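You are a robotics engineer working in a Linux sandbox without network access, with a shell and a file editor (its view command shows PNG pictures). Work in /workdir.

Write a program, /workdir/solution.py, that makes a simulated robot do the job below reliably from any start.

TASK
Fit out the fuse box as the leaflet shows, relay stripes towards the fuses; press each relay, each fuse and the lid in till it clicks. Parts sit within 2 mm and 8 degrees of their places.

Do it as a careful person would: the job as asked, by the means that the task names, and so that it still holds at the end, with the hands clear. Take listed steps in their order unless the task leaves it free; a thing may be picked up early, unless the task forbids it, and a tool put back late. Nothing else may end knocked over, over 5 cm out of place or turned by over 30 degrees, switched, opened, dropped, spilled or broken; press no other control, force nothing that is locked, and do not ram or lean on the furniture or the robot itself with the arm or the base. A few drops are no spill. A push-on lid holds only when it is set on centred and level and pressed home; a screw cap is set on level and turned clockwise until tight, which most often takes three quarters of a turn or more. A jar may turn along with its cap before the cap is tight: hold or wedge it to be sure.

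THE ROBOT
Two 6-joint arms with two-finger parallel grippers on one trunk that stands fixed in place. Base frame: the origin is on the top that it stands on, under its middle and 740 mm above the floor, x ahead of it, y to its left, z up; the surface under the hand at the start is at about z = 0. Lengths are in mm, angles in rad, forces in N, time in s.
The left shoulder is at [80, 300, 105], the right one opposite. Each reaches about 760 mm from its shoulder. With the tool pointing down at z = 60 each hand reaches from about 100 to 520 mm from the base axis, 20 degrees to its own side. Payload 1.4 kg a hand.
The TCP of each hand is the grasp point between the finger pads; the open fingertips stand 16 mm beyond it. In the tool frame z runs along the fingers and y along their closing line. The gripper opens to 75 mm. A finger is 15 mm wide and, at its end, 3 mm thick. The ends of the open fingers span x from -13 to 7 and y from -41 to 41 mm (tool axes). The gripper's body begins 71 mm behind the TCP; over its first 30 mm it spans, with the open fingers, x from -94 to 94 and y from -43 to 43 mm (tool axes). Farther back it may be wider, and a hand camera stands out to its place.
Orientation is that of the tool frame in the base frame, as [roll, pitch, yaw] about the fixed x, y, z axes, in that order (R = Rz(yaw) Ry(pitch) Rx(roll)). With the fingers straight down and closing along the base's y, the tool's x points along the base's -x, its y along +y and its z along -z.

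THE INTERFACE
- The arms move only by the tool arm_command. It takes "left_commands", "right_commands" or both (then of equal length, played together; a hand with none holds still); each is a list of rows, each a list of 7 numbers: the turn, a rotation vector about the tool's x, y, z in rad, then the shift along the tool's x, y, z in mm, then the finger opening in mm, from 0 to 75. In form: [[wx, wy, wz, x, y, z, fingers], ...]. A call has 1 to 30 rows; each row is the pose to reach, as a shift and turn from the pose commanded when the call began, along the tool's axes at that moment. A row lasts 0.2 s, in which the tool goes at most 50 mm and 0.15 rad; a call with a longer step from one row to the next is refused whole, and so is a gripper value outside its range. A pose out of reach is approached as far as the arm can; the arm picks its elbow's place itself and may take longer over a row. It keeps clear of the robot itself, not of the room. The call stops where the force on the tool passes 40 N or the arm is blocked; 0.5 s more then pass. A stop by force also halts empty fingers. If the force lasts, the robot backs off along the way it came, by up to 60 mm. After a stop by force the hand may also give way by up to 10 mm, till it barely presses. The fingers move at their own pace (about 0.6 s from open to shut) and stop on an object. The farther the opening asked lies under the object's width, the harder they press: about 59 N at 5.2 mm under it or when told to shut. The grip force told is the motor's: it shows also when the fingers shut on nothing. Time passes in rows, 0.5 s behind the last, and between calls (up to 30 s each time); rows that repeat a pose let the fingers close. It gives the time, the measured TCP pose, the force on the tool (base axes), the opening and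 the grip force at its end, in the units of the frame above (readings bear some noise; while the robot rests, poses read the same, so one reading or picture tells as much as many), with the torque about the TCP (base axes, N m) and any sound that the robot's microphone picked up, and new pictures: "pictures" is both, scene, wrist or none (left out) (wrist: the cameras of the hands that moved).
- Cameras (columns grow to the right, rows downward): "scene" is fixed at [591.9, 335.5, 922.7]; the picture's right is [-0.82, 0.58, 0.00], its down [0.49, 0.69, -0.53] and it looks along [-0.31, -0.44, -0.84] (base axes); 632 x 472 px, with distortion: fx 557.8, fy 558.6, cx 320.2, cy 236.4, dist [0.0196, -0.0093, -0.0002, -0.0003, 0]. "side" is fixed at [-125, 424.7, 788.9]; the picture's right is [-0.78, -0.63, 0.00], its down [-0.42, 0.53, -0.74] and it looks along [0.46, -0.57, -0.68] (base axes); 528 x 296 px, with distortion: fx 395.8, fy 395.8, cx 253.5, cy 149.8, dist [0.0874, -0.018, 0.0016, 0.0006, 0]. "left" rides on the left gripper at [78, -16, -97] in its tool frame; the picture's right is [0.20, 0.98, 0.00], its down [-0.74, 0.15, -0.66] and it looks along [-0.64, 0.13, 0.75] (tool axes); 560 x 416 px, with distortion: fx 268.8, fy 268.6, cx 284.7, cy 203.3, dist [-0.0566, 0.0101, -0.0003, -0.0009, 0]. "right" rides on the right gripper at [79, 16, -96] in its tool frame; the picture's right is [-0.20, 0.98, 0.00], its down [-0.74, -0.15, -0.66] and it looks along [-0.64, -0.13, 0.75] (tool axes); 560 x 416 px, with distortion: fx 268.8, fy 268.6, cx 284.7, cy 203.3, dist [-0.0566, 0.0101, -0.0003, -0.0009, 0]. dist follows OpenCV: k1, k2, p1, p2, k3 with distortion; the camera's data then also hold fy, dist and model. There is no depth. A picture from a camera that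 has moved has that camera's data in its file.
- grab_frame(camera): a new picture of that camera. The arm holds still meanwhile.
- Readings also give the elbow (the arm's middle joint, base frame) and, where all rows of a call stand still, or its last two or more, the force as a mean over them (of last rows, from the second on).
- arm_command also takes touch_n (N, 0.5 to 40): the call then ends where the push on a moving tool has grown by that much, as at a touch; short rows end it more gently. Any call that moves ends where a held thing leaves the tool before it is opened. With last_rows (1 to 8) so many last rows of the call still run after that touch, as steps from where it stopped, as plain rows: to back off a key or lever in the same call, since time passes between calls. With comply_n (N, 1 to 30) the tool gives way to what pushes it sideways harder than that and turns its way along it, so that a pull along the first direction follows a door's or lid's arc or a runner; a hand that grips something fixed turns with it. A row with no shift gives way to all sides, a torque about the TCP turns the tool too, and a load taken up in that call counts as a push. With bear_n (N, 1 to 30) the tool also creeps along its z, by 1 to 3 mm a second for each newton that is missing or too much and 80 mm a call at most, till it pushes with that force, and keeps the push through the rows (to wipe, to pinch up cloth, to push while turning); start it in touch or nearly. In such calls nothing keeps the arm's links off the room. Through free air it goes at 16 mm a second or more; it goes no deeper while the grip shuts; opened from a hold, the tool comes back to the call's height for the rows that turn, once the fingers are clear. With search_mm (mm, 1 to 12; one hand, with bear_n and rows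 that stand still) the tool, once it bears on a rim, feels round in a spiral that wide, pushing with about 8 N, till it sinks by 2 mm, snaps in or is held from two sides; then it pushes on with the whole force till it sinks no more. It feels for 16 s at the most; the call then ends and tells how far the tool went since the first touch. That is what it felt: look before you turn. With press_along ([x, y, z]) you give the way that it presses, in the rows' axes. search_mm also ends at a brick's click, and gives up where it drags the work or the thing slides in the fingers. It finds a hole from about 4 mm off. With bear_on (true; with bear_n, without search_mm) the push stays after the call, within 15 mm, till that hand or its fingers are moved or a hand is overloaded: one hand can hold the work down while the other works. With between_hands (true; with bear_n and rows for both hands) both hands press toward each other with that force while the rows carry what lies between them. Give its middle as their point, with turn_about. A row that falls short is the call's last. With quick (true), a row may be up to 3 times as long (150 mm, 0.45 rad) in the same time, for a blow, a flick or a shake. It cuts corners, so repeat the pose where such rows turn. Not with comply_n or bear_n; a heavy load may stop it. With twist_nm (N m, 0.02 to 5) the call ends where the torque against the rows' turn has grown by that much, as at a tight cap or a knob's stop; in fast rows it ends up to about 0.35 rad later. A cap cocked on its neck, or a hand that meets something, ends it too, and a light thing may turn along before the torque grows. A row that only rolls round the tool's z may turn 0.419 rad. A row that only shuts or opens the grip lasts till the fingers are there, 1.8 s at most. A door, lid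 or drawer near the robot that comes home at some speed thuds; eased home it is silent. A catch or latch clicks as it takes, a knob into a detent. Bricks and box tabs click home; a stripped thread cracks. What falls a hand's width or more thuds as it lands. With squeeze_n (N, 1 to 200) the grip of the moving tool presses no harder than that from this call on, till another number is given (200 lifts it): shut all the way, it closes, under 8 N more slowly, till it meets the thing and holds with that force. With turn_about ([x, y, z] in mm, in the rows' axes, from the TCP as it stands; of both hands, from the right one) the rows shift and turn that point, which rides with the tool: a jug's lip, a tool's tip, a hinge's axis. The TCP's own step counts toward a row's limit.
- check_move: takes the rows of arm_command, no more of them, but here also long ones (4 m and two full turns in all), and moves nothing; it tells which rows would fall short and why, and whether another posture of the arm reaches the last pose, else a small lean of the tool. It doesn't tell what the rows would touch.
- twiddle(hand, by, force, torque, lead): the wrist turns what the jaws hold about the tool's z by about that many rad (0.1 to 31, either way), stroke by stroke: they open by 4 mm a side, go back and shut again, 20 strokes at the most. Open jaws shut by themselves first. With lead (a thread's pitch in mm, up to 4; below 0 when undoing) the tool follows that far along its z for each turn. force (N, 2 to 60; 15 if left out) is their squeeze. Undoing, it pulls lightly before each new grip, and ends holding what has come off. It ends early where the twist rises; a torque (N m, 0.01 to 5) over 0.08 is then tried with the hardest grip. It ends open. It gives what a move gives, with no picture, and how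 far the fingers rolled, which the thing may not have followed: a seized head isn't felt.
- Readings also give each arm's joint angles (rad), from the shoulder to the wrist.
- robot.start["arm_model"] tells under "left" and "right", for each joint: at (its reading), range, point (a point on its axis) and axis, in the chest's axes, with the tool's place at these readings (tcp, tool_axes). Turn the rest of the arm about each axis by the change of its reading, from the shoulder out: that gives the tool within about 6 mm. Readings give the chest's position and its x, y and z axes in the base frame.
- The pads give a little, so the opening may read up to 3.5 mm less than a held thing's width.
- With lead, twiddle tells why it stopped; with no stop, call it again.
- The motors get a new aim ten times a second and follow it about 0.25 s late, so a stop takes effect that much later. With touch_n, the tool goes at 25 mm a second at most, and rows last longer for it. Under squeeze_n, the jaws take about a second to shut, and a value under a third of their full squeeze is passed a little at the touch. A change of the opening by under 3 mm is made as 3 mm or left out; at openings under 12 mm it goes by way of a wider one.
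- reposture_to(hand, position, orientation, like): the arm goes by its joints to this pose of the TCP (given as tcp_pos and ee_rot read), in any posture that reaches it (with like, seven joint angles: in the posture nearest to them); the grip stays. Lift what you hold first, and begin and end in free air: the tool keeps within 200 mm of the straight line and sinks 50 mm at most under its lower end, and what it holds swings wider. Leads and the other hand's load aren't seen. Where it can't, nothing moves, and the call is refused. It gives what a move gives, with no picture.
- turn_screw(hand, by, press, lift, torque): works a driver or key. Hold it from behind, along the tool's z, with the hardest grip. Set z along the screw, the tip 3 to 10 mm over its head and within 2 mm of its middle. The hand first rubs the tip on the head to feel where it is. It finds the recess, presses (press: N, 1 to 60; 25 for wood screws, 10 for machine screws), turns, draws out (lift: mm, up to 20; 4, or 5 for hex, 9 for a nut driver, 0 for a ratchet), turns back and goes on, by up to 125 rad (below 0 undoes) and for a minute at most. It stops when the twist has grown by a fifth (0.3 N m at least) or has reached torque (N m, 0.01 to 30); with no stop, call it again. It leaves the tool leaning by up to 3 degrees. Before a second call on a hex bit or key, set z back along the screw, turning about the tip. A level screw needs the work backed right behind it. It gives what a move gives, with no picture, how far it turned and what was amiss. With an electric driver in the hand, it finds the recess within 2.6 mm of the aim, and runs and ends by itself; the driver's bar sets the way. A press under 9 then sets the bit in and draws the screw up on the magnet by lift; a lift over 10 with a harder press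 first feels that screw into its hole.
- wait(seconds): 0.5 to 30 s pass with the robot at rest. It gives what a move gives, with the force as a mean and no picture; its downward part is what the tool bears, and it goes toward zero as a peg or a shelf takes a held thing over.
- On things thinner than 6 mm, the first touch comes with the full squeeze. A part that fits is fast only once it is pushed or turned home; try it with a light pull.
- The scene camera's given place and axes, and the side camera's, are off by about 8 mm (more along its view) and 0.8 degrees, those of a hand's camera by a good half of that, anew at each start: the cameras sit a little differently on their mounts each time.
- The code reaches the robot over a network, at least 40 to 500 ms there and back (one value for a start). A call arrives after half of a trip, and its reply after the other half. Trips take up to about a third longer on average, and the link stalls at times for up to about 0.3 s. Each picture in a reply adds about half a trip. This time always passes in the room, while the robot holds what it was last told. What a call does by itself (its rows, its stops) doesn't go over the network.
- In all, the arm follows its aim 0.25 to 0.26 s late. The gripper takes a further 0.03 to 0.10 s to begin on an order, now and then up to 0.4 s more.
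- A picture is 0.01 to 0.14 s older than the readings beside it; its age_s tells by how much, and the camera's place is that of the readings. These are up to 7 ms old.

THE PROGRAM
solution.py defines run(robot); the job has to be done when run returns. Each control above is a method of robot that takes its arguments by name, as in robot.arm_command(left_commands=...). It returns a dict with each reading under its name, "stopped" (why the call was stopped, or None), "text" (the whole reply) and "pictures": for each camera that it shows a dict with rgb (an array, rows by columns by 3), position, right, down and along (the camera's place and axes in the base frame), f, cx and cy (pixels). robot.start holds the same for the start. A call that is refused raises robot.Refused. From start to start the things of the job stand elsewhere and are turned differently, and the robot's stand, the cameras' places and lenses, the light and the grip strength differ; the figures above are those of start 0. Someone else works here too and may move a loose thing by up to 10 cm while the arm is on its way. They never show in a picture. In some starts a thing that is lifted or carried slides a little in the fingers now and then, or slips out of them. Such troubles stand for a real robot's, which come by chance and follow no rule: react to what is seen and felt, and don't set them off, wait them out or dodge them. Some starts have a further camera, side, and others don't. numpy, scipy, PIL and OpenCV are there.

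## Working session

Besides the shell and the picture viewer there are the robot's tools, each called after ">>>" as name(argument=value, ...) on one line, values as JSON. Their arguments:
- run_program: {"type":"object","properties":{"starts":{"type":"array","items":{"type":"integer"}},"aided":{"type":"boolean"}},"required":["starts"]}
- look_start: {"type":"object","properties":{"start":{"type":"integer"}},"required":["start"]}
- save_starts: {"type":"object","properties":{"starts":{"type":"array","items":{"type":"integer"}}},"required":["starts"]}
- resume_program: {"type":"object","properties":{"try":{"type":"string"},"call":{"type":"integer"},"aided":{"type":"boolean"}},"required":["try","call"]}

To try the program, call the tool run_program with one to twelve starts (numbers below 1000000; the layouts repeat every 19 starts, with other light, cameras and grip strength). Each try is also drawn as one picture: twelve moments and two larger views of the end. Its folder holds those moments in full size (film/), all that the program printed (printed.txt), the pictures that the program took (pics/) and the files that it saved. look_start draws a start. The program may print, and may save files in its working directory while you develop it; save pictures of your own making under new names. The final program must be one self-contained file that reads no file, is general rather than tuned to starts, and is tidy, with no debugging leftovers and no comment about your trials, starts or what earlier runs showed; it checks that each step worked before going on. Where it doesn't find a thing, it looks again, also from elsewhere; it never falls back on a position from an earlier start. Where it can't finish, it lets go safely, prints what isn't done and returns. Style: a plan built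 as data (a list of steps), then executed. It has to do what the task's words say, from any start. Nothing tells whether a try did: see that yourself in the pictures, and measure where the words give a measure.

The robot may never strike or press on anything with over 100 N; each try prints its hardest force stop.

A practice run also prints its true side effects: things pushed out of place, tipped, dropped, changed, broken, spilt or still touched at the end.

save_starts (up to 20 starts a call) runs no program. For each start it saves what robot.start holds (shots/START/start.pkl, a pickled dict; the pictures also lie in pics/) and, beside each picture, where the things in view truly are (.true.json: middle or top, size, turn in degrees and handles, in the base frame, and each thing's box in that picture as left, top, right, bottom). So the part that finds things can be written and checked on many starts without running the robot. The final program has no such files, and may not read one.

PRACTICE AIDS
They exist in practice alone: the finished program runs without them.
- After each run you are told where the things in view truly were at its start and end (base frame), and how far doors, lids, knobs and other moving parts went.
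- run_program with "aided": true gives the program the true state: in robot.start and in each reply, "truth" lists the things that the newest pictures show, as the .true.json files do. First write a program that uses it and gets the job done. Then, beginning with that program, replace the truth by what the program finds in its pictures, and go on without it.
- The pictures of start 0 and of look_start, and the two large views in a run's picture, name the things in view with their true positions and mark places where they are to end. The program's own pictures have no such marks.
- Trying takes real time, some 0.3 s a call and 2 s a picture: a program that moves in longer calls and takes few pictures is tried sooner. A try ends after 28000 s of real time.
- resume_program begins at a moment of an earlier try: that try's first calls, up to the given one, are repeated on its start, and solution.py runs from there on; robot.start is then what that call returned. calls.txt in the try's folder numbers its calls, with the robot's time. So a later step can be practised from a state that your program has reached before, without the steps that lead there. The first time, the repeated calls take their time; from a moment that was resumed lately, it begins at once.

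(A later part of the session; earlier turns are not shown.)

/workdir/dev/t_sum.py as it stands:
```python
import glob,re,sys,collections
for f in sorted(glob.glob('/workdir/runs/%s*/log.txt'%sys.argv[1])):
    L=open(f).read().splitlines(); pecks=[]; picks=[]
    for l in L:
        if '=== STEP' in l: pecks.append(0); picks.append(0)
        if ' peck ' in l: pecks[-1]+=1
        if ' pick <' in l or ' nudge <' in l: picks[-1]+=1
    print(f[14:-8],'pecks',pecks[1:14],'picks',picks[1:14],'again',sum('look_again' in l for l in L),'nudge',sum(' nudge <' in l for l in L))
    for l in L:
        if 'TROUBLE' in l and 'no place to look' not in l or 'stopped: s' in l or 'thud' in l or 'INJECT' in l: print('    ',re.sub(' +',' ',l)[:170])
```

>>> run_program(starts=[112,130,132,133,134,135,136,137,138,139,140,141], aided=true)

```text
start 112: the program ran to its end; ended at 1523 s after 779 calls; force stops 1, the hardest at 40 N; side effects: none; picture: runs/041_start112/film.png
truly, at the start (base frame, mm): fuse box middle [347.0, -121.0, 25.0], turned -163.0 degrees; red fuse middle [262.0, 76.0, 4.0], turned 97.0 degrees; yellow fuse middle [444.0, 46.0, 4.0], turned 100.0 degrees; green fuse middle [118.0, 28.0, 4.0], turned 48.0 degrees; blue fuse middle [554.0, 182.0, 4.0], turned 135.0 degrees; yellow fuse middle [426.0, 353.0, 4.0], turned 15.0 degrees; orange fuse middle [324.0, 213.0, 24.0], turned 90.0 degrees; green fuse middle [324.0, 168.0, 24.0], turned 90.0 degrees; red fuse middle [307.0, 20.0, 4.0], turned -94.0 degrees; grey relay middle [387.0, 222.0, 28.0], turned 90.0 degrees; white relay middle [387.0, 158.0, 28.0], turned 90.0 degrees; grey relay middle [532.0, 264.0, 14.0], turned 134.0 degrees; teal relay middle [217.0, 124.0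, 14.0], turned 94.0 degrees; clear lid middle [339.0, -408.0, 40.0], turned -95.0 degrees; lid board middle [345.0, -362.0, 5.0], turned -95.0 degrees; fuse and relay board middle [355.0, 190.0, 10.0], turned -90.0 degrees
truly, at the end (base frame, mm): fuse box middle [347.0, -121.0, 25.0], turned -163.0 degrees; red fuse middle [235.0, -126.0, 55.0], turned -163.0 degrees; yellow fuse middle [414.0, -73.0, 55.0], turned -163.0 degrees; green fuse middle [384.0, -82.0, 55.0], turned -163.0 degrees; blue fuse middle [354.0, -91.0, 55.0], turned -163.0 degrees; yellow fuse middle [324.0, -100.0, 54.0], turned 17.0 degrees; orange fuse middle [295.0, -108.0, 55.0], turned 17.0 degrees; green fuse middle [265.0, -118.0, 55.0], turned 17.0 degrees; red fuse middle [443.0, -64.0, 55.0], turned 17.0 degrees; grey relay middle [326.0, -159.0, 58.0], turned 16.0 degrees; white relay middle [385.0, -141.0, 58.0], turned 16.0 degrees; grey relay middle [445.0, -123.0, 58.0], turned 16.0 degrees; teal relay middle [266.0, -176.0, 58.0], turned 17.0 degrees; clear lid middle [347.0, -121.0, 71.0], turned 17.0 degrees; lid board middle [345.0, -362.0, 5.0], turned -95.0 degrees; red plug middle [257.0, 522.0, 8.0], turned 0.0 degrees
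reached 15 call 779 t 1523 cpu 119

start 130: the program ran to its end; ended at 2213 s after 1011 calls; force stops 0; side effects: none; picture: runs/041_start130/film.png
truly, at the start (base frame, mm): fuse box middle [260.0, -40.0, 25.0], turned -90.0 degrees; red fuse middle [77.0, 61.0, 4.0], turned -56.0 degrees; yellow fuse middle [351.0, 395.0, 4.0], turned 61.0 degrees; green fuse middle [408.0, 17.0, 4.0], turned -21.0 degrees; blue fuse middle [138.0, 50.0, 4.0], turned -106.0 degrees; yellow fuse middle [460.0, 279.0, 4.0], turned 50.0 degrees; orange fuse middle [274.0, 262.0, 24.0], turned 90.0 degrees; green fuse middle [274.0, 217.0, 24.0], turned 90.0 degrees; red fuse middle [402.0, -97.0, 4.0], turned -31.0 degrees; grey relay middle [337.0, 272.0, 28.0], turned 90.0 degrees; white relay middle [337.0, 208.0, 28.0], turned 90.0 degrees; grey relay middle [467.0, 229.0, 14.0], turned -12.0 degrees; teal relay middle [454.0, 331.0, 14.0], turned -16.0 degrees; clear lid middle [271.0, -337.0, 40.0], turned -5.0 degrees; fuse and relay board middle [304.0, 240.0, 10.0], turned -90.0 degrees; lid board middle [271.0, -337.0, 5.0], turned -95.0 degrees
truly, at the end (base frame, mm): fuse box middle [260.0, -40.0, 25.0], turned -90.0 degrees; red fuse middle [233.0, -149.0, 55.0], turned 90.0 degrees; yellow fuse middle [233.0, 37.0, 55.0], turned 90.0 degrees; green fuse middle [233.0, -118.0, 55.0], turned 90.0 degrees; blue fuse middle [233.0, -25.0, 55.0], turned 90.0 degrees; yellow fuse middle [233.0, -56.0, 55.0], turned 90.0 degrees; orange fuse middle [233.0, -87.0, 55.0], turned 90.0 degrees; green fuse middle [233.0, 6.0, 55.0], turned 90.0 degrees; red fuse middle [233.0, 68.0, 55.0], turned -90.0 degrees; grey relay middle [290.0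, 53.0, 58.0], turned 90.0 degrees; white relay middle [290.0, -9.0, 58.0], turned 90.0 degrees; grey relay middle [290.0, -71.0, 58.0], turned 90.0 degrees; teal relay middle [290.0, -133.0, 58.0], turned 90.0 degrees; clear lid middle [260.0, -40.0, 71.0], turned 90.0 degrees; lid board middle [271.0, -337.0, 5.0], turned -95.0 degrees; red plug middle [207.0, 572.0, 8.0], turned 0.0 degrees
fuse 1, red: the red fuse doesn't go in
reached 15 call 1011 t 2213 cpu 155

start 132: the program ran to its end; ended at 1601 s after 833 calls; force stops 0; side effects: none; picture: runs/041_start132/film.png
truly, at the start (base frame, mm): fuse box middle [270.0, -60.0, 25.0], turned -40.0 degrees; red fuse middle [188.0, 407.0, 4.0], turned -156.0 degrees; yellow fuse middle [585.0, 248.0, 4.0], turned 152.0 degrees; green fuse middle [463.0, 39.0, 4.0], turned 66.0 degrees; blue fuse middle [261.0, 391.0, 4.0], turned -135.0 degrees; yellow fuse middle [412.0, 364.0, 4.0], turned -53.0 degrees; orange fuse middle [324.0, 262.0, 24.0], turned 90.0 degrees; green fuse middle [324.0, 217.0, 24.0], turned 90.0 degrees; red fuse middle [480.0, 106.0, 4.0], turned -81.0 degrees; grey relay middle [387.0, 272.0, 28.0], turned 90.0 degrees; white relay middle [387.0, 208.0, 28.0], turned 90.0 degrees; grey relay middle [394.0, 119.0, 14.0], turned 173.0 degrees; teal relay middle [497.0, 322.0, 14.0], turned 84.0 degrees; clear lid middle [311.0, -355.0, 40.0], turned 155.0 degrees; lid board middle [355.0, -308.0, 5.0], turned -88.0 degrees; fuse and relay board middle [354.0, 240.0, 10.0], turned -90.0 degrees
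truly, at the end (base frame, mm): fuse box middle [270.0, -60.0, 25.0], turned -40.0 degrees; red fuse middle [336.0, -150.0, 55.0], turned 140.0 degrees; yellow fuse middle [193.0, -31.0, 55.0], turned 140.0 degrees; green fuse middle [217.0, -51.0, 55.0], turned 140.0 degrees; blue fuse middle [241.0, -71.0, 54.0], turned 140.0 degrees; yellow fuse middle [264.0, -91.0, 55.0], turned 140.0 degrees; orange fuse middle [288.0, -111.0, 55.0], turned 140.0 degrees; green fuse middle [312.0, -131.0, 55.0], turned 140.0 degrees; red fuse middle [169.0, -11.0, 55.0], turned 140.0 degrees; grey relay middle [218.0, 23.0, 58.0], turned 140.0 degrees; white relay middle [265.0, -17.0, 58.0], turned 139.0 degrees; grey relay middle [313.0, -57.0, 58.0], turned 140.0 degrees; teal relay middle [361.0, -97.0, 58.0], turned 140.0 degrees; clear lid middle [270.0, -60.0, 71.0], turned 140.0 degrees; lid board middle [355.0, -308.0, 5.0], turned -88.0 degrees; red plug middle [257.0, 572.0, 8.0], turned 0.0 degrees
reached 15 call 833 t 1601 cpu 108

start 133: the program ran to its end; ended at 1788 s after 868 calls; force stops 0; side effects: none; picture: runs/041_start133/film.png
truly, at the start (base frame, mm): fuse box middle [310.0, -190.0, 25.0], turned -90.0 degrees; red fuse middle [410.0, -51.0, 4.0], turned 2.0 degrees; yellow fuse middle [129.0, -90.0, 4.0], turned -120.0 degrees; green fuse middle [501.0, 72.0, 4.0], turned 76.0 degrees; blue fuse middle [202.0, -164.0, 4.0], turned 39.0 degrees; yellow fuse middle [358.0, 224.0, 4.0], turned -18.0 degrees; orange fuse middle [324.0, 112.0, 24.0], turned 90.0 degrees; green fuse middle [324.0, 67.0, 24.0], turned 90.0 degrees; red fuse middle [466.0, -32.0, 4.0], turned -165.0 degrees; grey relay middle [387.0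, 122.0, 28.0], turned 90.0 degrees; white relay middle [387.0, 58.0, 28.0], turned 90.0 degrees; grey relay middle [449.0, -119.0, 14.0], turned -157.0 degrees; teal relay middle [282.0, 202.0, 14.0], turned 19.0 degrees; clear lid middle [309.0, -490.0, 40.0], turned 156.0 degrees; lid board middle [356.0, -443.0, 5.0], turned -90.0 degrees; black plug middle [327.0, 467.0, 8.0], turned 0.0 degrees
truly, at the end (base frame, mm): fuse box middle [310.0, -190.0, 25.0], turned -90.0 degrees; red fuse middle [283.0, -82.0, 55.0], turned 90.0 degrees; yellow fuse middle [283.0, -206.0, 55.0], turned -90.0 degrees; green fuse middle [283.0, -268.0, 55.0], turned 90.0 degrees; blue fuse middle [283.0, -175.0, 55.0], turned 90.0 degrees; yellow fuse middle [283.0, -113.0, 55.0], turned -90.0 degrees; orange fuse middle [283.0, -237.0, 55.0], turned -90.0 degrees; green fuse middle [283.0, -144.0, 55.0], turned 90.0 degrees; red fuse middle [283.0, -299.0, 55.0], turned -90.0 degrees; grey relay middle [340.0, -97.0, 58.0], turned 90.0 degrees; white relay middle [340.0, -159.0, 58.0], turned 90.0 degrees; grey relay middle [340.0, -221.0, 58.0], turned 90.0 degrees; teal relay middle [340.0, -283.0, 58.0], turned 90.0 degrees; clear lid middle [310.0, -190.0, 71.0], turned -90.0 degrees; lid board middle [356.0, -443.0, 5.0], turned -90.0 degrees; black plug middle [327.0, 467.0, 8.0], turned 0.0 degrees
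fuse 4, blue: the fingers shut to 0 mm on the blue fuse
reached 15 call 868 t 1788 cpu 124

start 134: the program ran to its end; ended at 2528 s after 1133 calls; force stops 0; side effects: none; picture: runs/041_start134/film.png
truly, at the start (base frame, mm): fuse box middle [356.0, -124.0, 25.0], turned -174.0 degrees; red fuse middle [120.0, 232.0, 4.0], turned 155.0 degrees; green fuse middle [531.0, 89.0, 4.0], turned 135.0 degrees; blue fuse middle [214.0, 167.0, 4.0], turned 96.0 degrees; yellow fuse middle [187.0, 36.0, 4.0], turned 97.0 degrees; orange fuse middle [324.0, 163.0, 24.0], turned 90.0 degrees; green fuse middle [324.0, 118.0, 24.0], turned 90.0 degrees; red fuse middle [445.0, 295.0, 4.0], turned -106.0 degrees; grey relay middle [387.0, 172.0, 28.0], turned 90.0 degrees; white relay middle [387.0, 108.0, 28.0], turned 90.0 degrees; grey relay middle [517.0, 205.0, 14.0], turned -123.0 degrees; teal relay middle [338.0, 296.0, 14.0], turned -61.0 degrees; clear lid middle [309.0, -408.0, 40.0], turned 153.0 degrees; lid board middle [306.0, -383.0, 5.0], turned -102.0 degrees; fuse and relay board middle [355.0, 140.0, 10.0], turned -90.0 degrees; red plug middle [257.0, 472.0, 8.0], turned 0.0 degrees
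truly, at the end (base frame, mm): fuse box middle [356.0, -124.0, 25.0], turned -174.0 degrees; red fuse middle [245.0, -108.0, 55.0], turned -174.0 degrees; yellow fuse middle [338.0, -99.0, 54.0], turned 6.0 degrees; green fuse middle [399.0, -92.0, 55.0], turned -174.0 degrees; blue fuse middle [369.0, -96.0, 55.0], turned -174.0 degrees; yellow fuse middle [430.0, -89.0, 55.0], turned -174.0 degrees; orange fuse middle [307.0, -102.0, 54.0], turned -174.0 degrees; green fuse middle [276.0, -105.0, 55.0], turned 6.0 degrees; red fuse middle [461.0, -86.0, 55.0], turned 6.0 degrees; grey relay middle [328.0, -157.0, 58.0], turned 6.0 degrees; white relay middle [390.0, -151.0, 58.0], turned 6.0 degrees; grey relay middle [452.0, -144.0, 58.0], turned 6.0 degrees; teal relay middle [267.0, -163.0, 58.0], turned 6.0 degrees; clear lid middle [356.0, -124.0, 71.0], turned -174.0 degrees; red plug middle [257.0, 472.0, 8.0], turned 0.0 degrees; lid board middle [306.0, -383.0, 5.0], turned -102.0 degrees
fuse 1, red: the red fuse doesn't go in
reached 15 call 1133 t 2528 cpu 133

start 135: the program ran to its end; ended at 1910 s after 873 calls; force stops 0; side effects: none; picture: runs/041_start135/film.png
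truly, at the start (base frame, mm): fuse box middle [329.0, -57.0, 25.0], turned -19.0 degrees; red fuse middle [411.0, 382.0, 4.0], turned -26.0 degrees; yellow fuse middle [198.0, 275.0, 4.0], turned 117.0 degrees; green fuse middle [55.0, 98.0, 4.0], turned 116.0 degrees; blue fuse middle [335.0, 106.0, 4.0], turned 7.0 degrees; yellow fuse middle [440.0, 98.0, 4.0], turned -166.0 degrees; orange fuse middle [324.0, 262.0, 24.0], turned 90.0 degrees; green fuse middle [324.0, 217.0, 24.0], turned 90.0 degrees; red fuse middle [283.0, 379.0, 4.0], turned 166.0 degrees; grey relay middle [387.0, 272.0, 28.0], turned 90.0 degrees; white relay middle [387.0, 208.0, 28.0], turned 90.0 degrees; grey relay middle [503.0, 155.0, 14.0], turned -98.0 degrees; teal relay middle [456.0, 359.0, 14.0], turned 35.0 degrees; clear lid middle [309.0, -302.0, 40.0], turned 162.0 degrees; fuse and relay board middle [354.0, 240.0, 10.0], turned -90.0 degrees; lid board middle [344.0, -327.0, 5.0], turned -100.0 degrees
truly, at the end (base frame, mm): fuse box middle [329.0, -57.0, 25.0], turned -19.0 degrees; red fuse middle [217.0, -48.0, 55.0], turned -19.0 degrees; yellow fuse middle [247.0, -58.0, 55.0], turned -19.0 degrees; green fuse middle [276.0, -68.0, 55.0], turned 161.0 degrees; blue fuse middle [306.0, -78.0, 55.0], turned 161.0 degrees; yellow fuse middle [335.0, -88.0, 55.0], turned 161.0 degrees; orange fuse middle [364.0, -98.0, 55.0], turned -19.0 degrees; green fuse middle [394.0, -108.0, 55.0], turned -19.0 degrees; grey relay middle [251.0, 1.0, 58.0], turned 161.0 degrees; white relay middle [309.0, -19.0, 58.0], turned 161.0 degrees; grey relay middle [368.0, -39.0, 58.0], turned 161.0 degrees; teal relay middle [427.0, -59.0, 58.0], turned 161.0 degrees; clear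 lid middle [329.0, -57.0, 71.0], turned 161.0 degrees; lid board middle [344.0, -327.0, 5.0], turned -100.0 degrees; red plug middle [257.0, 572.0, 8.0], turned 0.0 degrees; red plug middle [187.0, 567.0, 8.0], turned 0.0 degrees
lid: the lid has left the fingers
reached 15 call 873 t 1910 cpu 125

start 136: the program ran to its end; ended at 1724 s after 891 calls; force stops 0; side effects: none; picture: runs/041_start136/film.png
truly, at the start (base frame, mm): fuse box middle [310.0, -40.0, 25.0], turned -90.0 degrees; red fuse middle [165.0, 37.0, 4.0], turned 107.0 degrees; yellow fuse middle [272.0, 366.0, 4.0], turned 89.0 degrees; green fuse middle [462.0, 20.0, 4.0], turned 24.0 degrees; blue fuse middle [170.0, 380.0, 4.0], turned 174.0 degrees; yellow fuse middle [342.0, 396.0, 4.0], turned 48.0 degrees; orange fuse middle [324.0, 262.0, 24.0], turned 90.0 degrees; green fuse middle [324.0, 217.0, 24.0], turned 90.0 degrees; red fuse middle [534.0, 325.0, 4.0], turned -63.0 degrees; grey relay middle [387.0, 272.0, 28.0], turned 90.0 degrees; white relay middle [387.0, 208.0, 28.0], turned 90.0 degrees; grey relay middle [497.0, 203.0, 14.0], turned 96.0 degrees; teal relay middle [498.0, 104.0, 14.0], turned 22.0 degrees; clear lid middle [312.0, -367.0, 40.0], turned 142.0 degrees; fuse and relay board middle [354.0, 240.0, 10.0], turned -90.0 degrees; lid board middle [348.0, -324.0, 5.0], turned -90.0 degrees
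truly, at the end (base frame, mm): fuse box middle [310.0, -40.0, 25.0], turned -90.0 degrees; red fuse middle [283.0, 68.0, 55.0], turned 90.0 degrees; yellow fuse middle [283.0, -56.0, 54.0], turned -90.0 degrees; green fuse middle [283.0, -118.0, 55.0], turned 90.0 degrees; blue fuse middle [283.0, -25.0, 55.0], turned 90.0 degrees; yellow fuse middle [283.0, 37.0, 55.0], turned 90.0 degrees; orange fuse middle [283.0, -87.0, 55.0], turned 90.0 degrees; green fuse middle [283.0, 6.0, 55.0], turned 90.0 degrees; red fuse middle [283.0, -149.0, 55.0], turned 90.0 degrees; grey relay middle [340.0, 53.0, 58.0], turned 90.0 degrees; white relay middle [340.0, -9.0, 58.0], turned 90.0 degrees; grey relay middle [340.0, -71.0, 58.0], turned 90.0 degrees; teal relay middle [340.0, -133.0, 58.0], turned 90.0 degrees; clear lid middle [310.0, -40.0, 71.0], turned -90.0 degrees; lid board middle [348.0, -324.0, 5.0], turned -90.0 degrees; red plug middle [257.0, 572.0, 8.0], turned 0.0 degrees
fuse 5, yellow: the yellow fuse is no longer where it was
fuse 7, green: the green fuse is no longer where it was
reached 15 call 891 t 1724 cpu 140

start 137: the program ran to its end; ended at 1788 s after 896 calls; force stops 0; side effects: none; picture: runs/041_start137/film.png
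truly, at the start (base frame, mm): fuse box middle [310.0, -90.0, 25.0], turned -90.0 degrees; red fuse middle [585.0, 264.0, 4.0], turned -74.0 degrees; yellow fuse middle [184.0, 18.0, 4.0], turned -116.0 degrees; green fuse middle [101.0, 29.0, 4.0], turned 96.0 degrees; blue fuse middle [371.0, 348.0, 4.0], turned -91.0 degrees; yellow fuse middle [436.0, 6.0, 4.0], turned 47.0 degrees; orange fuse middle [324.0, 213.0, 24.0], turned 90.0 degrees; green fuse middle [324.0, 168.0, 24.0], turned 90.0 degrees; red fuse middle [496.0, 64.0, 4.0], turned -107.0 degrees; grey relay middle [387.0, 222.0, 28.0], turned 90.0 degrees; white relay middle [387.0, 158.0, 28.0], turned 90.0 degrees; grey relay middle [168.0, 291.0, 14.0], turned 156.0 degrees; teal relay middle [272.0, 306.0, 14.0], turned 166.0 degrees; clear lid middle [350.0, -360.0, 40.0], turned 173.0 degrees; lid board middle [362.0, -392.0, 5.0], turned -90.0 degrees; fuse and relay board middle [355.0, 190.0, 10.0], turned -90.0 degrees
truly, at the end (base frame, mm): fuse box middle [310.0, -90.0, 25.0], turned -90.0 degrees; red fuse middle [283.0, 18.0, 55.0], turned -90.0 degrees; yellow fuse middle [283.0, -13.0, 55.0], turned 90.0 degrees; green fuse middle [283.0, -168.0, 55.0], turned 90.0 degrees; blue fuse middle [283.0, -75.0, 55.0], turned 90.0 degrees; yellow fuse middle [283.0, -106.0, 54.0], turned -90.0 degrees; orange fuse middle [283.0, -137.0, 54.0], turned 90.0 degrees; green fuse middle [283.0, -44.0, 55.0], turned -90.0 degrees; red fuse middle [283.0, -199.0, 55.0], turned 90.0 degrees; grey relay middle [340.0, 3.0, 58.0], turned 90.0 degrees; white relay middle [340.0, -59.0, 58.0], turned 90.0 degrees; grey relay middle [340.0, -121.0, 58.0], turned 90.0 degrees; teal relay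 middle [340.0, -183.0, 58.0], turned 90.0 degrees; clear lid middle [310.0, -90.0, 71.0], turned -90.0 degrees; lid board middle [362.0, -392.0, 5.0], turned -90.0 degrees; red plug middle [257.0, 522.0, 8.0], turned 0.0 degrees
reached 15 call 896 t 1788 cpu 123

start 138: the program ran to its end; ended at 2149 s after 1139 calls; force stops 0; side effects: none; picture: runs/041_start138/film.png
truly, at the start (base frame, mm): fuse box middle [214.0, -206.0, 25.0], turned 81.0 degrees; red fuse middle [103.0, 162.0, 4.0], turned -18.0 degrees; yellow fuse middle [287.0, 294.0, 4.0], turned 7.0 degrees; green fuse middle [338.0, 257.0, 4.0], turned -168.0 degrees; blue fuse middle [403.0, -50.0, 4.0], turned 70.0 degrees; yellow fuse middle [219.0, 204.0, 4.0], turned 97.0 degrees; orange fuse middle [274.0, 112.0, 24.0], turned 90.0 degrees; green fuse middle [274.0, 67.0, 24.0], turned 90.0 degrees; red fuse middle [343.0, -142.0, 4.0], turned -150.0 degrees; grey relay middle [337.0, 122.0, 28.0], turned 90.0 degrees; white relay middle [337.0, 58.0, 28.0], turned 90.0 degrees; grey relay middle [251.0, 224.0, 14.0], turned 97.0 degrees; teal relay middle [473.0, 104.0, 14.0], turned 87.0 degrees; clear lid middle [311.0, -519.0, 40.0], turned 33.0 degrees; fuse box leaflet middle [563.0, -148.0, 133.0], turned -85.0 degrees; lid board middle [309.0, -470.0, 5.0], turned -86.0 degrees
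truly, at the end (base frame, mm): fuse box middle [214.0, -206.0, 25.0], turned 81.0 degrees; red fuse middle [224.0, -317.0, 55.0], turned 81.0 degrees; yellow fuse middle [228.0, -287.0, 54.0], turned -99.0 degrees; green fuse middle [233.0, -256.0, 55.0], turned 81.0 degrees; blue fuse middle [238.0, -225.0, 55.0], turned 81.0 degrees; yellow fuse middle [243.0, -195.0, 55.0], turned -99.0 degrees; orange fuse middle [248.0, -164.0, 55.0], turned 81.0 degrees; green fuse middle [253.0, -134.0, 54.0], turned 81.0 degrees; red fuse middle [257.0, -103.0, 55.0], turned 81.0 degrees; grey relay middle [170.0, -293.0, 58.0], turned -99.0 degrees; white relay middle [180.0, -232.0, 58.0], turned -99.0 degrees; grey relay middle [189.0, -171.0, 58.0], turned -99.0 degrees; teal relay middle [199.0, -109.0, 58.0], turned -100.0 degrees; clear lid middle [214.0, -206.0, 71.0], turned 81.0 degrees; lid board middle [309.0, -470.0, 5.0], turned -86.0 degrees
relay 1, grey: the grey relay doesn't go in
relay 1, grey: no free way
relay 1, grey: the grey relay doesn't go in
reached 15 call 1139 t 2148 cpu 164

start 139: the program ran to its end; ended at 1857 s after 977 calls; force stops 0; side effects: none; picture: runs/041_start139/film.png
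truly, at the start (base frame, mm): fuse box middle [225.0, -87.0, 25.0], turned 10.0 degrees; red fuse middle [458.0, 347.0, 4.0], turned -33.0 degrees; yellow fuse middle [275.0, 325.0, 4.0], turned -158.0 degrees; green fuse middle [422.0, -38.0, 4.0], turned -141.0 degrees; blue fuse middle [200.0, 31.0, 4.0], turned -83.0 degrees; yellow fuse middle [490.0, 231.0, 4.0], turned 124.0 degrees; orange fuse middle [274.0, 212.0, 24.0], turned 90.0 degrees; green fuse middle [274.0, 167.0, 24.0], turned 90.0 degrees; red fuse middle [34.0, 132.0, 4.0], turned -135.0 degrees; grey relay middle [337.0, 222.0, 28.0], turned 90.0 degrees; white relay middle [337.0, 158.0, 28.0], turned 90.0 degrees; grey relay middle [190.0, 302.0, 14.0], turned 173.0 degrees; teal relay middle [312.0, 52.0, 14.0], turned 30.0 degrees; clear lid middle [291.0, -381.0, 40.0], turned -55.0 degrees; lid board middle [303.0, -327.0, 5.0], turned -68.0 degrees; fuse and relay board middle [304.0, 190.0, 10.0], turned -90.0 degrees
truly, at the end (base frame, mm): fuse box middle [225.0, -87.0, 25.0], turned 10.0 degrees; red fuse middle [123.0, -133.0, 55.0], turned -170.0 degrees; yellow fuse middle [245.0, -111.0, 55.0], turned -170.0 degrees; green fuse middle [184.0, -122.0, 55.0], turned -170.0 degrees; blue fuse middle [214.0, -116.0, 54.0], turned -170.0 degrees; yellow fuse middle [153.0, -127.0, 55.0], turned 10.0 degrees; orange fuse middle [275.0, -106.0, 55.0], turned -170.0 degrees; green fuse middle [306.0, -100.0, 55.0], turned -170.0 degrees; red fuse middle [337.0, -95.0, 54.0], turned -170.0 degrees; grey relay middle [128.0, -74.0, 58.0], turned -171.0 degrees; white relay middle [189.0, -63.0, 58.0], turned -170.0 degrees; grey relay middle [250.0, -52.0, 58.0], turned -170.0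 degrees; teal relay middle [311.0, -41.0, 58.0], turned -170.0 degrees; clear lid middle [225.0, -87.0, 71.0], turned 10.0 degrees; lid board middle [303.0, -327.0, 5.0], turned -68.0 degrees; red plug middle [207.0, 522.0, 8.0], turned 0.0 degrees
find the things: no place to look from
fuse 1, red: the fingers shut to 0 mm on the red fuse
fuse 8, red: no free way
fuse 8, red: no free way
reached 15 call 977 t 1857 cpu 164

start 140: the program ran to its end; ended at 1744 s after 871 calls; force stops 1, the hardest at 40 N; side effects: none; picture: runs/041_start140/film.png
truly, at the start (base frame, mm): fuse box middle [280.0, -140.0, 25.0], turned 18.0 degrees; red fuse middle [587.0, 130.0, 4.0], turned 70.0 degrees; yellow fuse middle [142.0, 216.0, 4.0], turned 1.0 degrees; green fuse middle [575.0, 213.0, 4.0], turned 82.0 degrees; blue fuse middle [471.0, -52.0, 4.0], turned -165.0 degrees; yellow fuse middle [423.0, 9.0, 4.0], turned 3.0 degrees; orange fuse middle [324.0, 162.0, 24.0], turned 90.0 degrees; green fuse middle [324.0, 117.0, 24.0], turned 90.0 degrees; red fuse middle [126.0, 47.0, 4.0], turned -104.0 degrees; grey relay middle [387.0, 172.0, 28.0], turned 90.0 degrees; white relay middle [387.0, 108.0, 28.0], turned 90.0 degrees; grey relay middle [515.0, 119.0, 14.0], turned -73.0 degrees; teal relay middle [447.0, 260.0, 14.0], turned 110.0 degrees; clear lid middle [328.0, -420.0, 40.0], turned -140.0 degrees; lid board middle [362.0, -375.0, 5.0], turned -91.0 degrees; fuse and relay board middle [354.0, 140.0, 10.0], turned -90.0 degrees
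truly, at the end (base frame, mm): fuse box middle [280.0, -140.0, 25.0], turned 18.0 degrees; red fuse middle [392.0, -132.0, 55.0], turned 18.0 degrees; yellow fuse middle [303.0, -161.0, 55.0], turned 18.0 degrees; green fuse middle [362.0, -142.0, 55.0], turned -162.0 degrees; blue fuse middle [274.0, -171.0, 55.0], turned 18.0 degrees; yellow fuse middle [215.0, -190.0, 55.0], turned 18.0 degrees; orange fuse middle [333.0, -151.0, 55.0], turned -162.0 degrees; green fuse middle [244.0, -180.0, 54.0], turned 18.0 degrees; red fuse middle [185.0, -199.0, 55.0], turned 18.0 degrees; grey relay middle [182.0, -140.0, 58.0], turned -162.0 degrees; white relay middle [241.0, -121.0, 58.0], turned -162.0 degrees; grey relay middle [300.0, -102.0, 58.0], turned -162.0 degrees; teal relay middle [359.0, -83.0, 58.0], turned -162.0 degrees; clear lid middle [280.0, -140.0, 71.0], turned -162.0 degrees; red plug middle [257.0, 472.0, 8.0], turned 0.0 degrees; lid board middle [362.0, -375.0, 5.0], turned -91.0 degrees
reached 15 call 871 t 1744 cpu 124

start 141: the program ran to its end; ended at 1768 s after 890 calls; force stops 0; side effects: none; picture: runs/041_start141/film.png
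truly, at the start (base frame, mm): fuse box middle [271.0, -108.0, 25.0], turned 173.0 degrees; red fuse middle [155.0, 54.0, 4.0], turned 174.0 degrees; yellow fuse middle [282.0, 8.0, 4.0], turned 23.0 degrees; green fuse middle [334.0, 286.0, 4.0], turned -53.0 degrees; blue fuse middle [474.0, -61.0, 4.0], turned 28.0 degrees; yellow fuse middle [173.0, 249.0, 4.0], turned 171.0 degrees; orange fuse middle [324.0, 162.0, 24.0], turned 90.0 degrees; green fuse middle [324.0, 117.0, 24.0], turned 90.0 degrees; red fuse middle [451.0, 303.0, 4.0], turned -55.0 degrees; grey relay middle [387.0, 172.0, 28.0], turned 90.0 degrees; white relay middle [387.0, 108.0, 28.0], turned 90.0 degrees; grey relay middle [480.0, 4.0, 14.0], turned 88.0 degrees; teal relay middle [508.0, 177.0, 14.0], turned 107.0 degrees; clear lid middle [324.0, -393.0, 40.0], turned 170.0 degrees; lid board middle [317.0, -387.0, 5.0], turned -87.0 degrees; fuse and relay board middle [354.0, 140.0, 10.0], turned -90.0 degrees
truly, at the end (base frame, mm): fuse box middle [271.0, -108.0, 25.0], turned 173.0 degrees; red fuse middle [166.0, -69.0, 55.0], turned 173.0 degrees; yellow fuse middle [351.0, -90.0, 55.0], turned 173.0 degrees; green fuse middle [320.0, -87.0, 54.0], turned 173.0 degrees; blue fuse middle [290.0, -83.0, 54.0], turned 173.0 degrees; yellow fuse middle [259.0, -80.0, 54.0], turned 173.0 degrees; orange fuse middle [228.0, -76.0, 55.0], turned 173.0 degrees; green fuse middle [197.0, -72.0, 55.0], turned -7.0 degrees; red fuse middle [382.0, -94.0, 55.0], turned -7.0 degrees; grey relay middle [360.0, -148.0, 58.0], turned -7.0 degrees; white relay middle [298.0, -141.0, 58.0], turned -7.0 degrees; grey relay middle [237.0, -134.0, 58.0], turned -6.0 degrees; teal relay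 middle [175.0, -127.0, 58.0], turned -7.0 degrees; clear lid middle [271.0, -108.0, 71.0], turned 173.0 degrees; lid board middle [317.0, -387.0, 5.0], turned -87.0 degrees; black plug middle [327.0, 517.0, 8.0], turned 0.0 degrees
reached 15 call 890 t 1768 cpu 112
```

```bash
cd /workdir; python3 dev/t_sum.py 041 2>&1 | cut -c1-230 | head -70; for s in runs/041_start* ; do echo -n "$s anchors $(grep -c reposture $s/calls.txt) pecks $(grep -c ' peck ' $s/log.txt); "; done; echo; for s in runs/040_start* ; do echo -n "$s anchors $(grep -c reposture $s/calls.txt) pecks $(grep -c ' peck ' $s/log.txt); "; done
```

```text
041_start112 pecks [2, 2, 2, 2, 2, 2, 3, 4, 2, 6, 2, 2, 1] picks [1, 2, 2, 2, 1, 1, 1, 1, 1, 2, 2, 1, 1] again 0 nudge 0
      413 828.0 !! arm_command stopped: stopped in row 1 (right hand): the force on the tool passed its limit at 40 N (the readings are from after the stop); the commanded pos
041_start130 pecks [2, 3, 2, 2, 25, 3, 2, 2, 3, 2, 3, 2, 1] picks [2, 2, 2, 1, 3, 1, 2, 1, 1, 2, 3, 2, 1] again 0 nudge 1
      505 1121.8 TROUBLE the red fuse doesn't go in
041_start132 pecks [2, 2, 3, 2, 2, 5, 3, 3, 2, 6, 4, 6, 2] picks [2, 2, 1, 2, 1, 1, 1, 1, 1, 2, 2, 2, 1] again 0 nudge 0
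041_start133 pecks [2, 5, 2, 2, 2, 5, 2, 3, 2, 2, 2, 2, 1] picks [2, 2, 2, 2, 1, 1, 2, 3, 1, 2, 2, 2, 1] again 0 nudge 0
      531 1109.1 TROUBLE the fingers shut to 0 mm on the blue fuse
041_start134 pecks [2, 2, 2, 3, 24, 22, 13, 3, 2, 3, 6, 4, 1] picks [1, 2, 2, 1, 2, 1, 1, 2, 1, 2, 2, 3, 1] again 0 nudge 1
      455 1031.7 TROUBLE the red fuse doesn't go in
041_start135 pecks [3, 2, 2, 3, 2, 3, 2, 4, 5, 2, 3, 2, 1] picks [2, 2, 1, 1, 1, 1, 1, 1, 2, 2, 2, 1, 2] again 1 nudge 0
      773 1703.2 !! arm_command stopped: stopped in row 6 (right hand): the held thing left the tool; the commanded pose is now the measured one heard: None
      774 1704.2 TROUBLE the lid has left the fingers
041_start136 pecks [2, 2, 3, 2, 2, 2, 2, 2, 3, 2, 2, 2, 1] picks [2, 2, 2, 2, 1, 1, 2, 2, 2, 2, 3, 1, 1] again 1 nudge 0
      567 1082.2 TROUBLE the yellow fuse is no longer where it was
      683 1308.7 TROUBLE the green fuse is no longer where it was
041_start137 pecks [2, 3, 2, 2, 3, 4, 2, 2, 2, 5, 2, 4, 1] picks [2, 2, 2, 2, 2, 1, 2, 1, 2, 2, 1, 4, 1] again 0 nudge 2
041_start138 pecks [31, 2, 2, 2, 6, 4, 3, 5, 2, 2, 6, 5, 1] picks [4, 2, 1, 1, 1, 1, 1, 1, 2, 2, 2, 2, 1] again 0 nudge 0
      245 473.3 TROUBLE the grey relay doesn't go in
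      247 475.5 TROUBLE no free way
      348 646.2 TROUBLE the grey relay doesn't go in
041_start139 pecks [2, 2, 2, 2, 3, 3, 2, 3, 3, 5, 2, 15, 1] picks [2, 2, 2, 1, 2, 1, 2, 2, 1, 2, 2, 2, 1] again 0 nudge 0
      379 741.2 TROUBLE the fingers shut to 0 mm on the red fuse
      828 1570.7 TROUBLE no free way
      829 1575.4 TROUBLE no free way
041_start140 pecks [2, 2, 2, 4, 5, 3, 3, 3, 2, 7, 3, 3, 1] picks [2, 2, 2, 1, 1, 1, 2, 2, 1, 2, 2, 3, 1] again 0 nudge 1
      608 1224.7 !! arm_command stopped: stopped in row 5 (right hand): the force on the tool passed its limit at 40 N (the readings are from after the stop); the commanded po
041_start141 pecks [3, 2, 2, 2, 4, 4, 10, 7, 3, 2, 2, 4, 1] picks [2, 2, 1, 1, 1, 1, 1, 2, 2, 2, 2, 1, 1] again 0 nudge 0
runs/041_start112 anchors 4 pecks 32; runs/041_start130 anchors 5 pecks 52; runs/041_start132 anchors 2 pecks 42; runs/041_start133 anchors 13 pecks 32; runs/041_start134 anchors 5 pecks 87; runs/041_start135 anchors 10 pecks 34; runs/041_start136 anchors 7 pecks 27; runs/041_start137 anchors 4 pecks 34; runs/041_start138 anchors 4 pecks 71; runs/041_start139 anchors 10 pecks 45; runs/041_start140 anchors 4 pecks 40; runs/041_start141 anchors 3 pecks 46; 
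runs/040_start112 anchors 2 pecks 48; runs/040_start120 anchors 2 pecks 41; runs/040_start122 anchors 2 pecks 44; runs/040_start123 anchors 2 pecks 38; runs/040_start124 anchors 2 pecks 29; runs/040_start125 anchors 2 pecks 41; runs/040_start126 anchors 3 pecks 40; runs/040_start127 anchors 2 pecks 31; runs/040_start128 anchors 3 pecks 30; runs/040_start129 anchors 2 pecks 35; runs/040_start130 anchors 2 pecks 19; runs/040_start131 anchors 2 pecks 46; 
```

```bash
cd /workdir; awk '/STEP 5 /,/STEP 6 /' runs/041_start130/log.txt | grep -E "peck|felt|held|hover|TROUBLE|!!|offered" | cut -c1-175 | head -75
```

```text
 355  785.0        held red moved [-0.   0.  -0.  -0.2  0.3 -0.2] share 0.77 at [395.3 -94.3  57.3] true red fuse [401. -97.  57.]
 375  832.6        held red moved [ 0.   0.  -0.   0.6 -0.1  0.4] share 0.41 at [134.8 116.5  58.7] true red fuse [139. 121.  59.]
 378  838.9        held red moved [ 0.   0.  -0.  -1.1 -0.3 -0.8] share 0.54 at [376.8 -85.9  73.9] true red fuse [376. -79.  71.]
 382  844.6        offered moved [-0.  -0.  -0.  -0.7 -1.8 -2.7] share 0.56 
 389  858.8      held red moved [ 0.  -0.   0.  -2.6  0.  -1.8] share 0.68 at [377.  -85.6  74.3] true red fuse [377. -80.  71.]
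 389  858.8      hover right [   0.     0.     0.  -108.5  -27.     0. ]
 391  863.2        held red moved [ 0.  -0.  -0.   0.1 -0.   0.1] share 0.42 at [231.4  65.4 121.4] true red fuse [232.  65. 115.]
 393  867.9        held red moved [ 0.  0.  0. -0.  0. -0.] share 0.64 at [231.3  68.   78.9] true red fuse [231.  68.  73.]
 393  867.9      peck right [  0.3  -0.2 -89.9 232.9  67.7  62. ] [2.2 2.2]
 396  874.8      held red moved [ 0.   0.  -0.   0.1 -0.1  0. ] share 0.73 at [235.1  65.3  73.6] true red fuse [235.  66.  68.]
 396  874.8      felt [2.8 4.  0. ] mouth moved [-0.5 -1.7  0.5]
 396  874.8      peck right [  0.3  -0.2 -89.9 231.2  68.2  62.5] [0. 0.]
 401  886.3      held red moved [ 0. -0.  0. -0.  0. -0.] share 0.76 at [231.4  67.8  73.1] true red fuse [232.  68.  67.]
 401  886.3      felt [ 0.1  0.1 -0. ] mouth moved [ 0.3  0.2 -0.4]
 401  886.3      peck right [  0.2  -0.2 -89.9 231.4  67.9  62.1] [-0.5 -0. ]
 406  897.7      held red moved [ 0.  -0.   0.  -0.   0.1 -0. ] share 0.69 at [231.6  68.8  72.9] true red fuse [231.  69.  67.]
 406  897.7      felt [-1.1 -0.4  0. ] mouth moved [ 0.2  0.7 -0.2]
 406  897.7      peck right [  0.3  -0.2 -89.9 232.1  67.7  61.9] [ 0.1 -0. ]
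 411  909.1      held red moved [-0.  -0.   0.  -0.1  0.1 -0.1] share 0.83 at [232.6  67.4  73.8] true red fuse [233.  68.  68.]
 411  909.1      felt [ 0.6  2.2 -0. ] mouth moved [-0.4 -1.6  0.9]
 411  909.1      peck right [  0.2  -0.3 -89.8 230.5  68.   62.8] [ 0.  -0.5]
 416  920.6      held red moved [ 0.   0.  -0.   0.1 -0.2  0.1] share 0.83 at [230.3  67.7  73.2] true red fuse [230.  68.  67.]
 416  920.6      felt [-0.1 -1.6 -0. ] mouth moved [ 0.4  1.5 -0.5]
 416  920.6      peck right [  0.3  -0.2 -89.9 232.   67.7  62.3] [ 0.4 -0.2]
 421  932.0      held red moved [ 0.   0.  -0.   0.1 -0.1  0. ] share 0.78 at [231.   67.7  73. ] true red fuse [231.  69.  67.]
 421  932.0      felt [-0.3 -0.9  0. ] mouth moved [ 0.2 -0.  -0.3]
 421  932.0      peck right [  0.2  -0.3 -90.  232.   67.5  62. ] [0.8 0.1]
 426  943.5      held red moved [ 0.  -0.   0.  -0.1  0.1 -0.1] share 0.66 at [232.2  67.9  73.1] true red fuse [233.  69.  67.]
 426  943.5      felt [-0.1  0.8  0. ] mouth moved [-0.3 -0.5  0.1]
 426  943.5      peck right [  0.2  -0.3 -89.9 231.5  67.7  62.1] [ 1.1 -0.2]
 431  954.9      held red moved [0. 0. 0. 0. 0. 0.] share 0.78 at [231.   67.5  73.1] true red fuse [231.  68.  67.]
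 431  954.9      felt [ 0.1 -0.8  0. ] mouth moved [0.  0.4 0.1]
 431  954.9      peck right [  0.3  -0.2 -89.9 231.9  67.7  62.2] [ 1.2 -0. ]
 436  966.4      held red moved [-0.   0.   0.  -0.1  0.2 -0.1] share 0.67 at [232.2  67.   73.5] true red fuse [232.  68.  68.]
 436  966.4      felt [ 0.8  0.7 -0. ] mouth moved [-0.1 -0.3  0.3]
 436  966.4      peck right [  0.3  -0.2 -89.9 231.6  67.8  62.5] [ 1.4 -0.2]
 441  977.8      held red moved [-0.   0.  -0.  -0.1  0.  -0. ] share 0.62 at [231.5  67.4  73.6] true red fuse [232.  68.  68.]
 441  977.8      felt [0.8 1.1 0. ] mouth moved [-0.4 -1.2  0.2]
 441  977.8      peck right [  0.3  -0.2 -89.9 230.4  68.3  62.6] [ 1.5 -0.7]
 446  989.3      held red moved [ 0.  -0.  -0.   0.1 -0.   0.1] share 0.69 at [229.5  67.2  73.5] true red fuse [230.  68.  68.]
 446  989.3      felt [ 0.8 -1.6  0. ] mouth moved [ 0.2  0.8 -0.1]
 447  991.8      hover right [   0.     0.     0.  -108.5  -27.     0. ]
 449  993.1        held red moved [ 0.   0.  -0.   0.1 -0.1  0. ] share 0.69 at [233.1  67.  121.3] true red fuse [233.  67. 115.]
 451  997.7        held red moved [ 0.  -0.  -0.  -0.2 -0.  -0.1] share 0.62 at [232.2  67.8  80.1] true red fuse [232.  68.  74.]
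 451  997.7      peck right [  0.3  -0.2 -89.9 232.5  67.8  62. ] [2.2 2.2]
 454 1004.7      held red moved [ 0.   0.   0.   0.1 -0.1  0.1] share 0.68 at [234.8  66.1  73.7] true red fuse [234.  67.  68.]
 454 1004.7      felt [1.7 3.1 0. ] mouth moved [-0.  -0.7  0.7]
 454 1004.7      peck right [  0.3  -0.3 -90.  231.8  67.8  62.7] [0. 0.]
 459 1016.2      held red moved [ 0.   0.   0.   0.1 -0.1  0. ] share 0.72 at [232.5  67.9  73.4] true red fuse [233.  69.  67.]
 459 1016.2      felt [-0.3  0.6  0. ] mouth moved [ 0.2  0.2 -0.3]
 459 1016.2      peck right [  0.3  -0.3 -89.9 232.   67.6  62.4] [ 0.3 -0.3]
 464 1027.6      held red moved [-0.  -0.   0.  -0.   0.2 -0. ] share 0.76 at [230.7  67.8  73. ] true red fuse [232.  68.  67.]
 464 1027.6      felt [ 0.2 -0.3 -0. ] mouth moved [-0.4 -1.  -0.4]
 464 1027.6      peck right [  0.2  -0.3 -89.8 231.1  68.   62. ] [0.7 0.1]
 469 1039.0      held red moved [-0.   0.   0.  -0.1  0.1 -0.1] share 0.81 at [231.7  67.8  73.3] true red fuse [232.  68.  67.]
 469 1039.0      felt [0.3 0.5 0. ] mouth moved [-0.2  0.2  0.3]
 469 1039.0      peck right [  0.3  -0.3 -89.9 231.3  68.2  62.3] [-0.4 -0.5]
 474 1050.5      held red moved [-0.   0.   0.  -0.1  0.1 -0.1] share 0.67 at [231.8  69.3  73.7] true red fuse [231.  70.  68.]
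 474 1050.5      felt [-1.7 -0.5  0. ] mouth moved [0.6 1.1 0.5]
 474 1050.5      peck right [  0.3  -0.2 -90.1 232.4  67.6  62.7] [-0.2 -0.5]
 479 1062.0      held red moved [ 0.   0.  -0.   0.3 -0.2  0.2] share 0.86 at [231.8  67.9  73.1] true red fuse [232.  69.  67.]
 479 1062.0      felt [-0.3 -0.3  0. ] mouth moved [ 0.  -0.3 -0.6]
 479 1062.0      peck right [  0.2  -0.2 -89.9 232.1  67.6  62.1] [ 1.4 -0.3]
 484 1073.5      held red moved [ 0.   0.   0.  -0.1  0.1 -0.1] share 0.74 at [232.3  66.7  73.1] true red fuse [233.  67.  68.]
 484 1073.5      felt [1.3 1.4 0. ] mouth moved [-0.5 -1.1  0. ]
 484 1073.5      peck right [  0.2  -0.1 -89.8 231.   68.   62.1] [ 1.3 -0.7]
 489 1085.0      held red moved [-0.   0.   0.  -0.   0.1 -0. ] share 0.83 at [230.8  67.6  73.2] true red fuse [231.  68.  67.]
 489 1085.0      felt [ 0.4 -0.8  0. ] mouth moved [0.1 0.7 0.1]
 489 1085.0      peck right [  0.2  -0.2 -90.  231.7  67.9  62.2] [-0.3 -0.5]
 494 1096.4      held red moved [ 0.   0.  -0.   0.1 -0.1  0.1] share 0.69 at [230.8  68.5  73.3] true red fuse [231.  69.  67.]
 494 1096.4      felt [-0.7 -0.8 -0. ] mouth moved [ 0.1 -0.   0.1]
 494 1096.4      peck right [  0.2  -0.2 -89.9 231.7  67.8  62.3] [ 1.6 -0.4]
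 499 1107.9      held red moved [ 0.   0.   0.  -0.  -0.1 -0. ] share 0.68 at [231.2  65.8  73.6] true red fuse [231.  67.  68.]
 499 1107.9      felt [ 1.7 -0.8 -0. ] mouth moved [0.3 0.4 0.3]
 499 1107.9      peck right [  0.3  -0.2 -90.  232.1  67.5  62.6] [ 1.3 -0.2]
```

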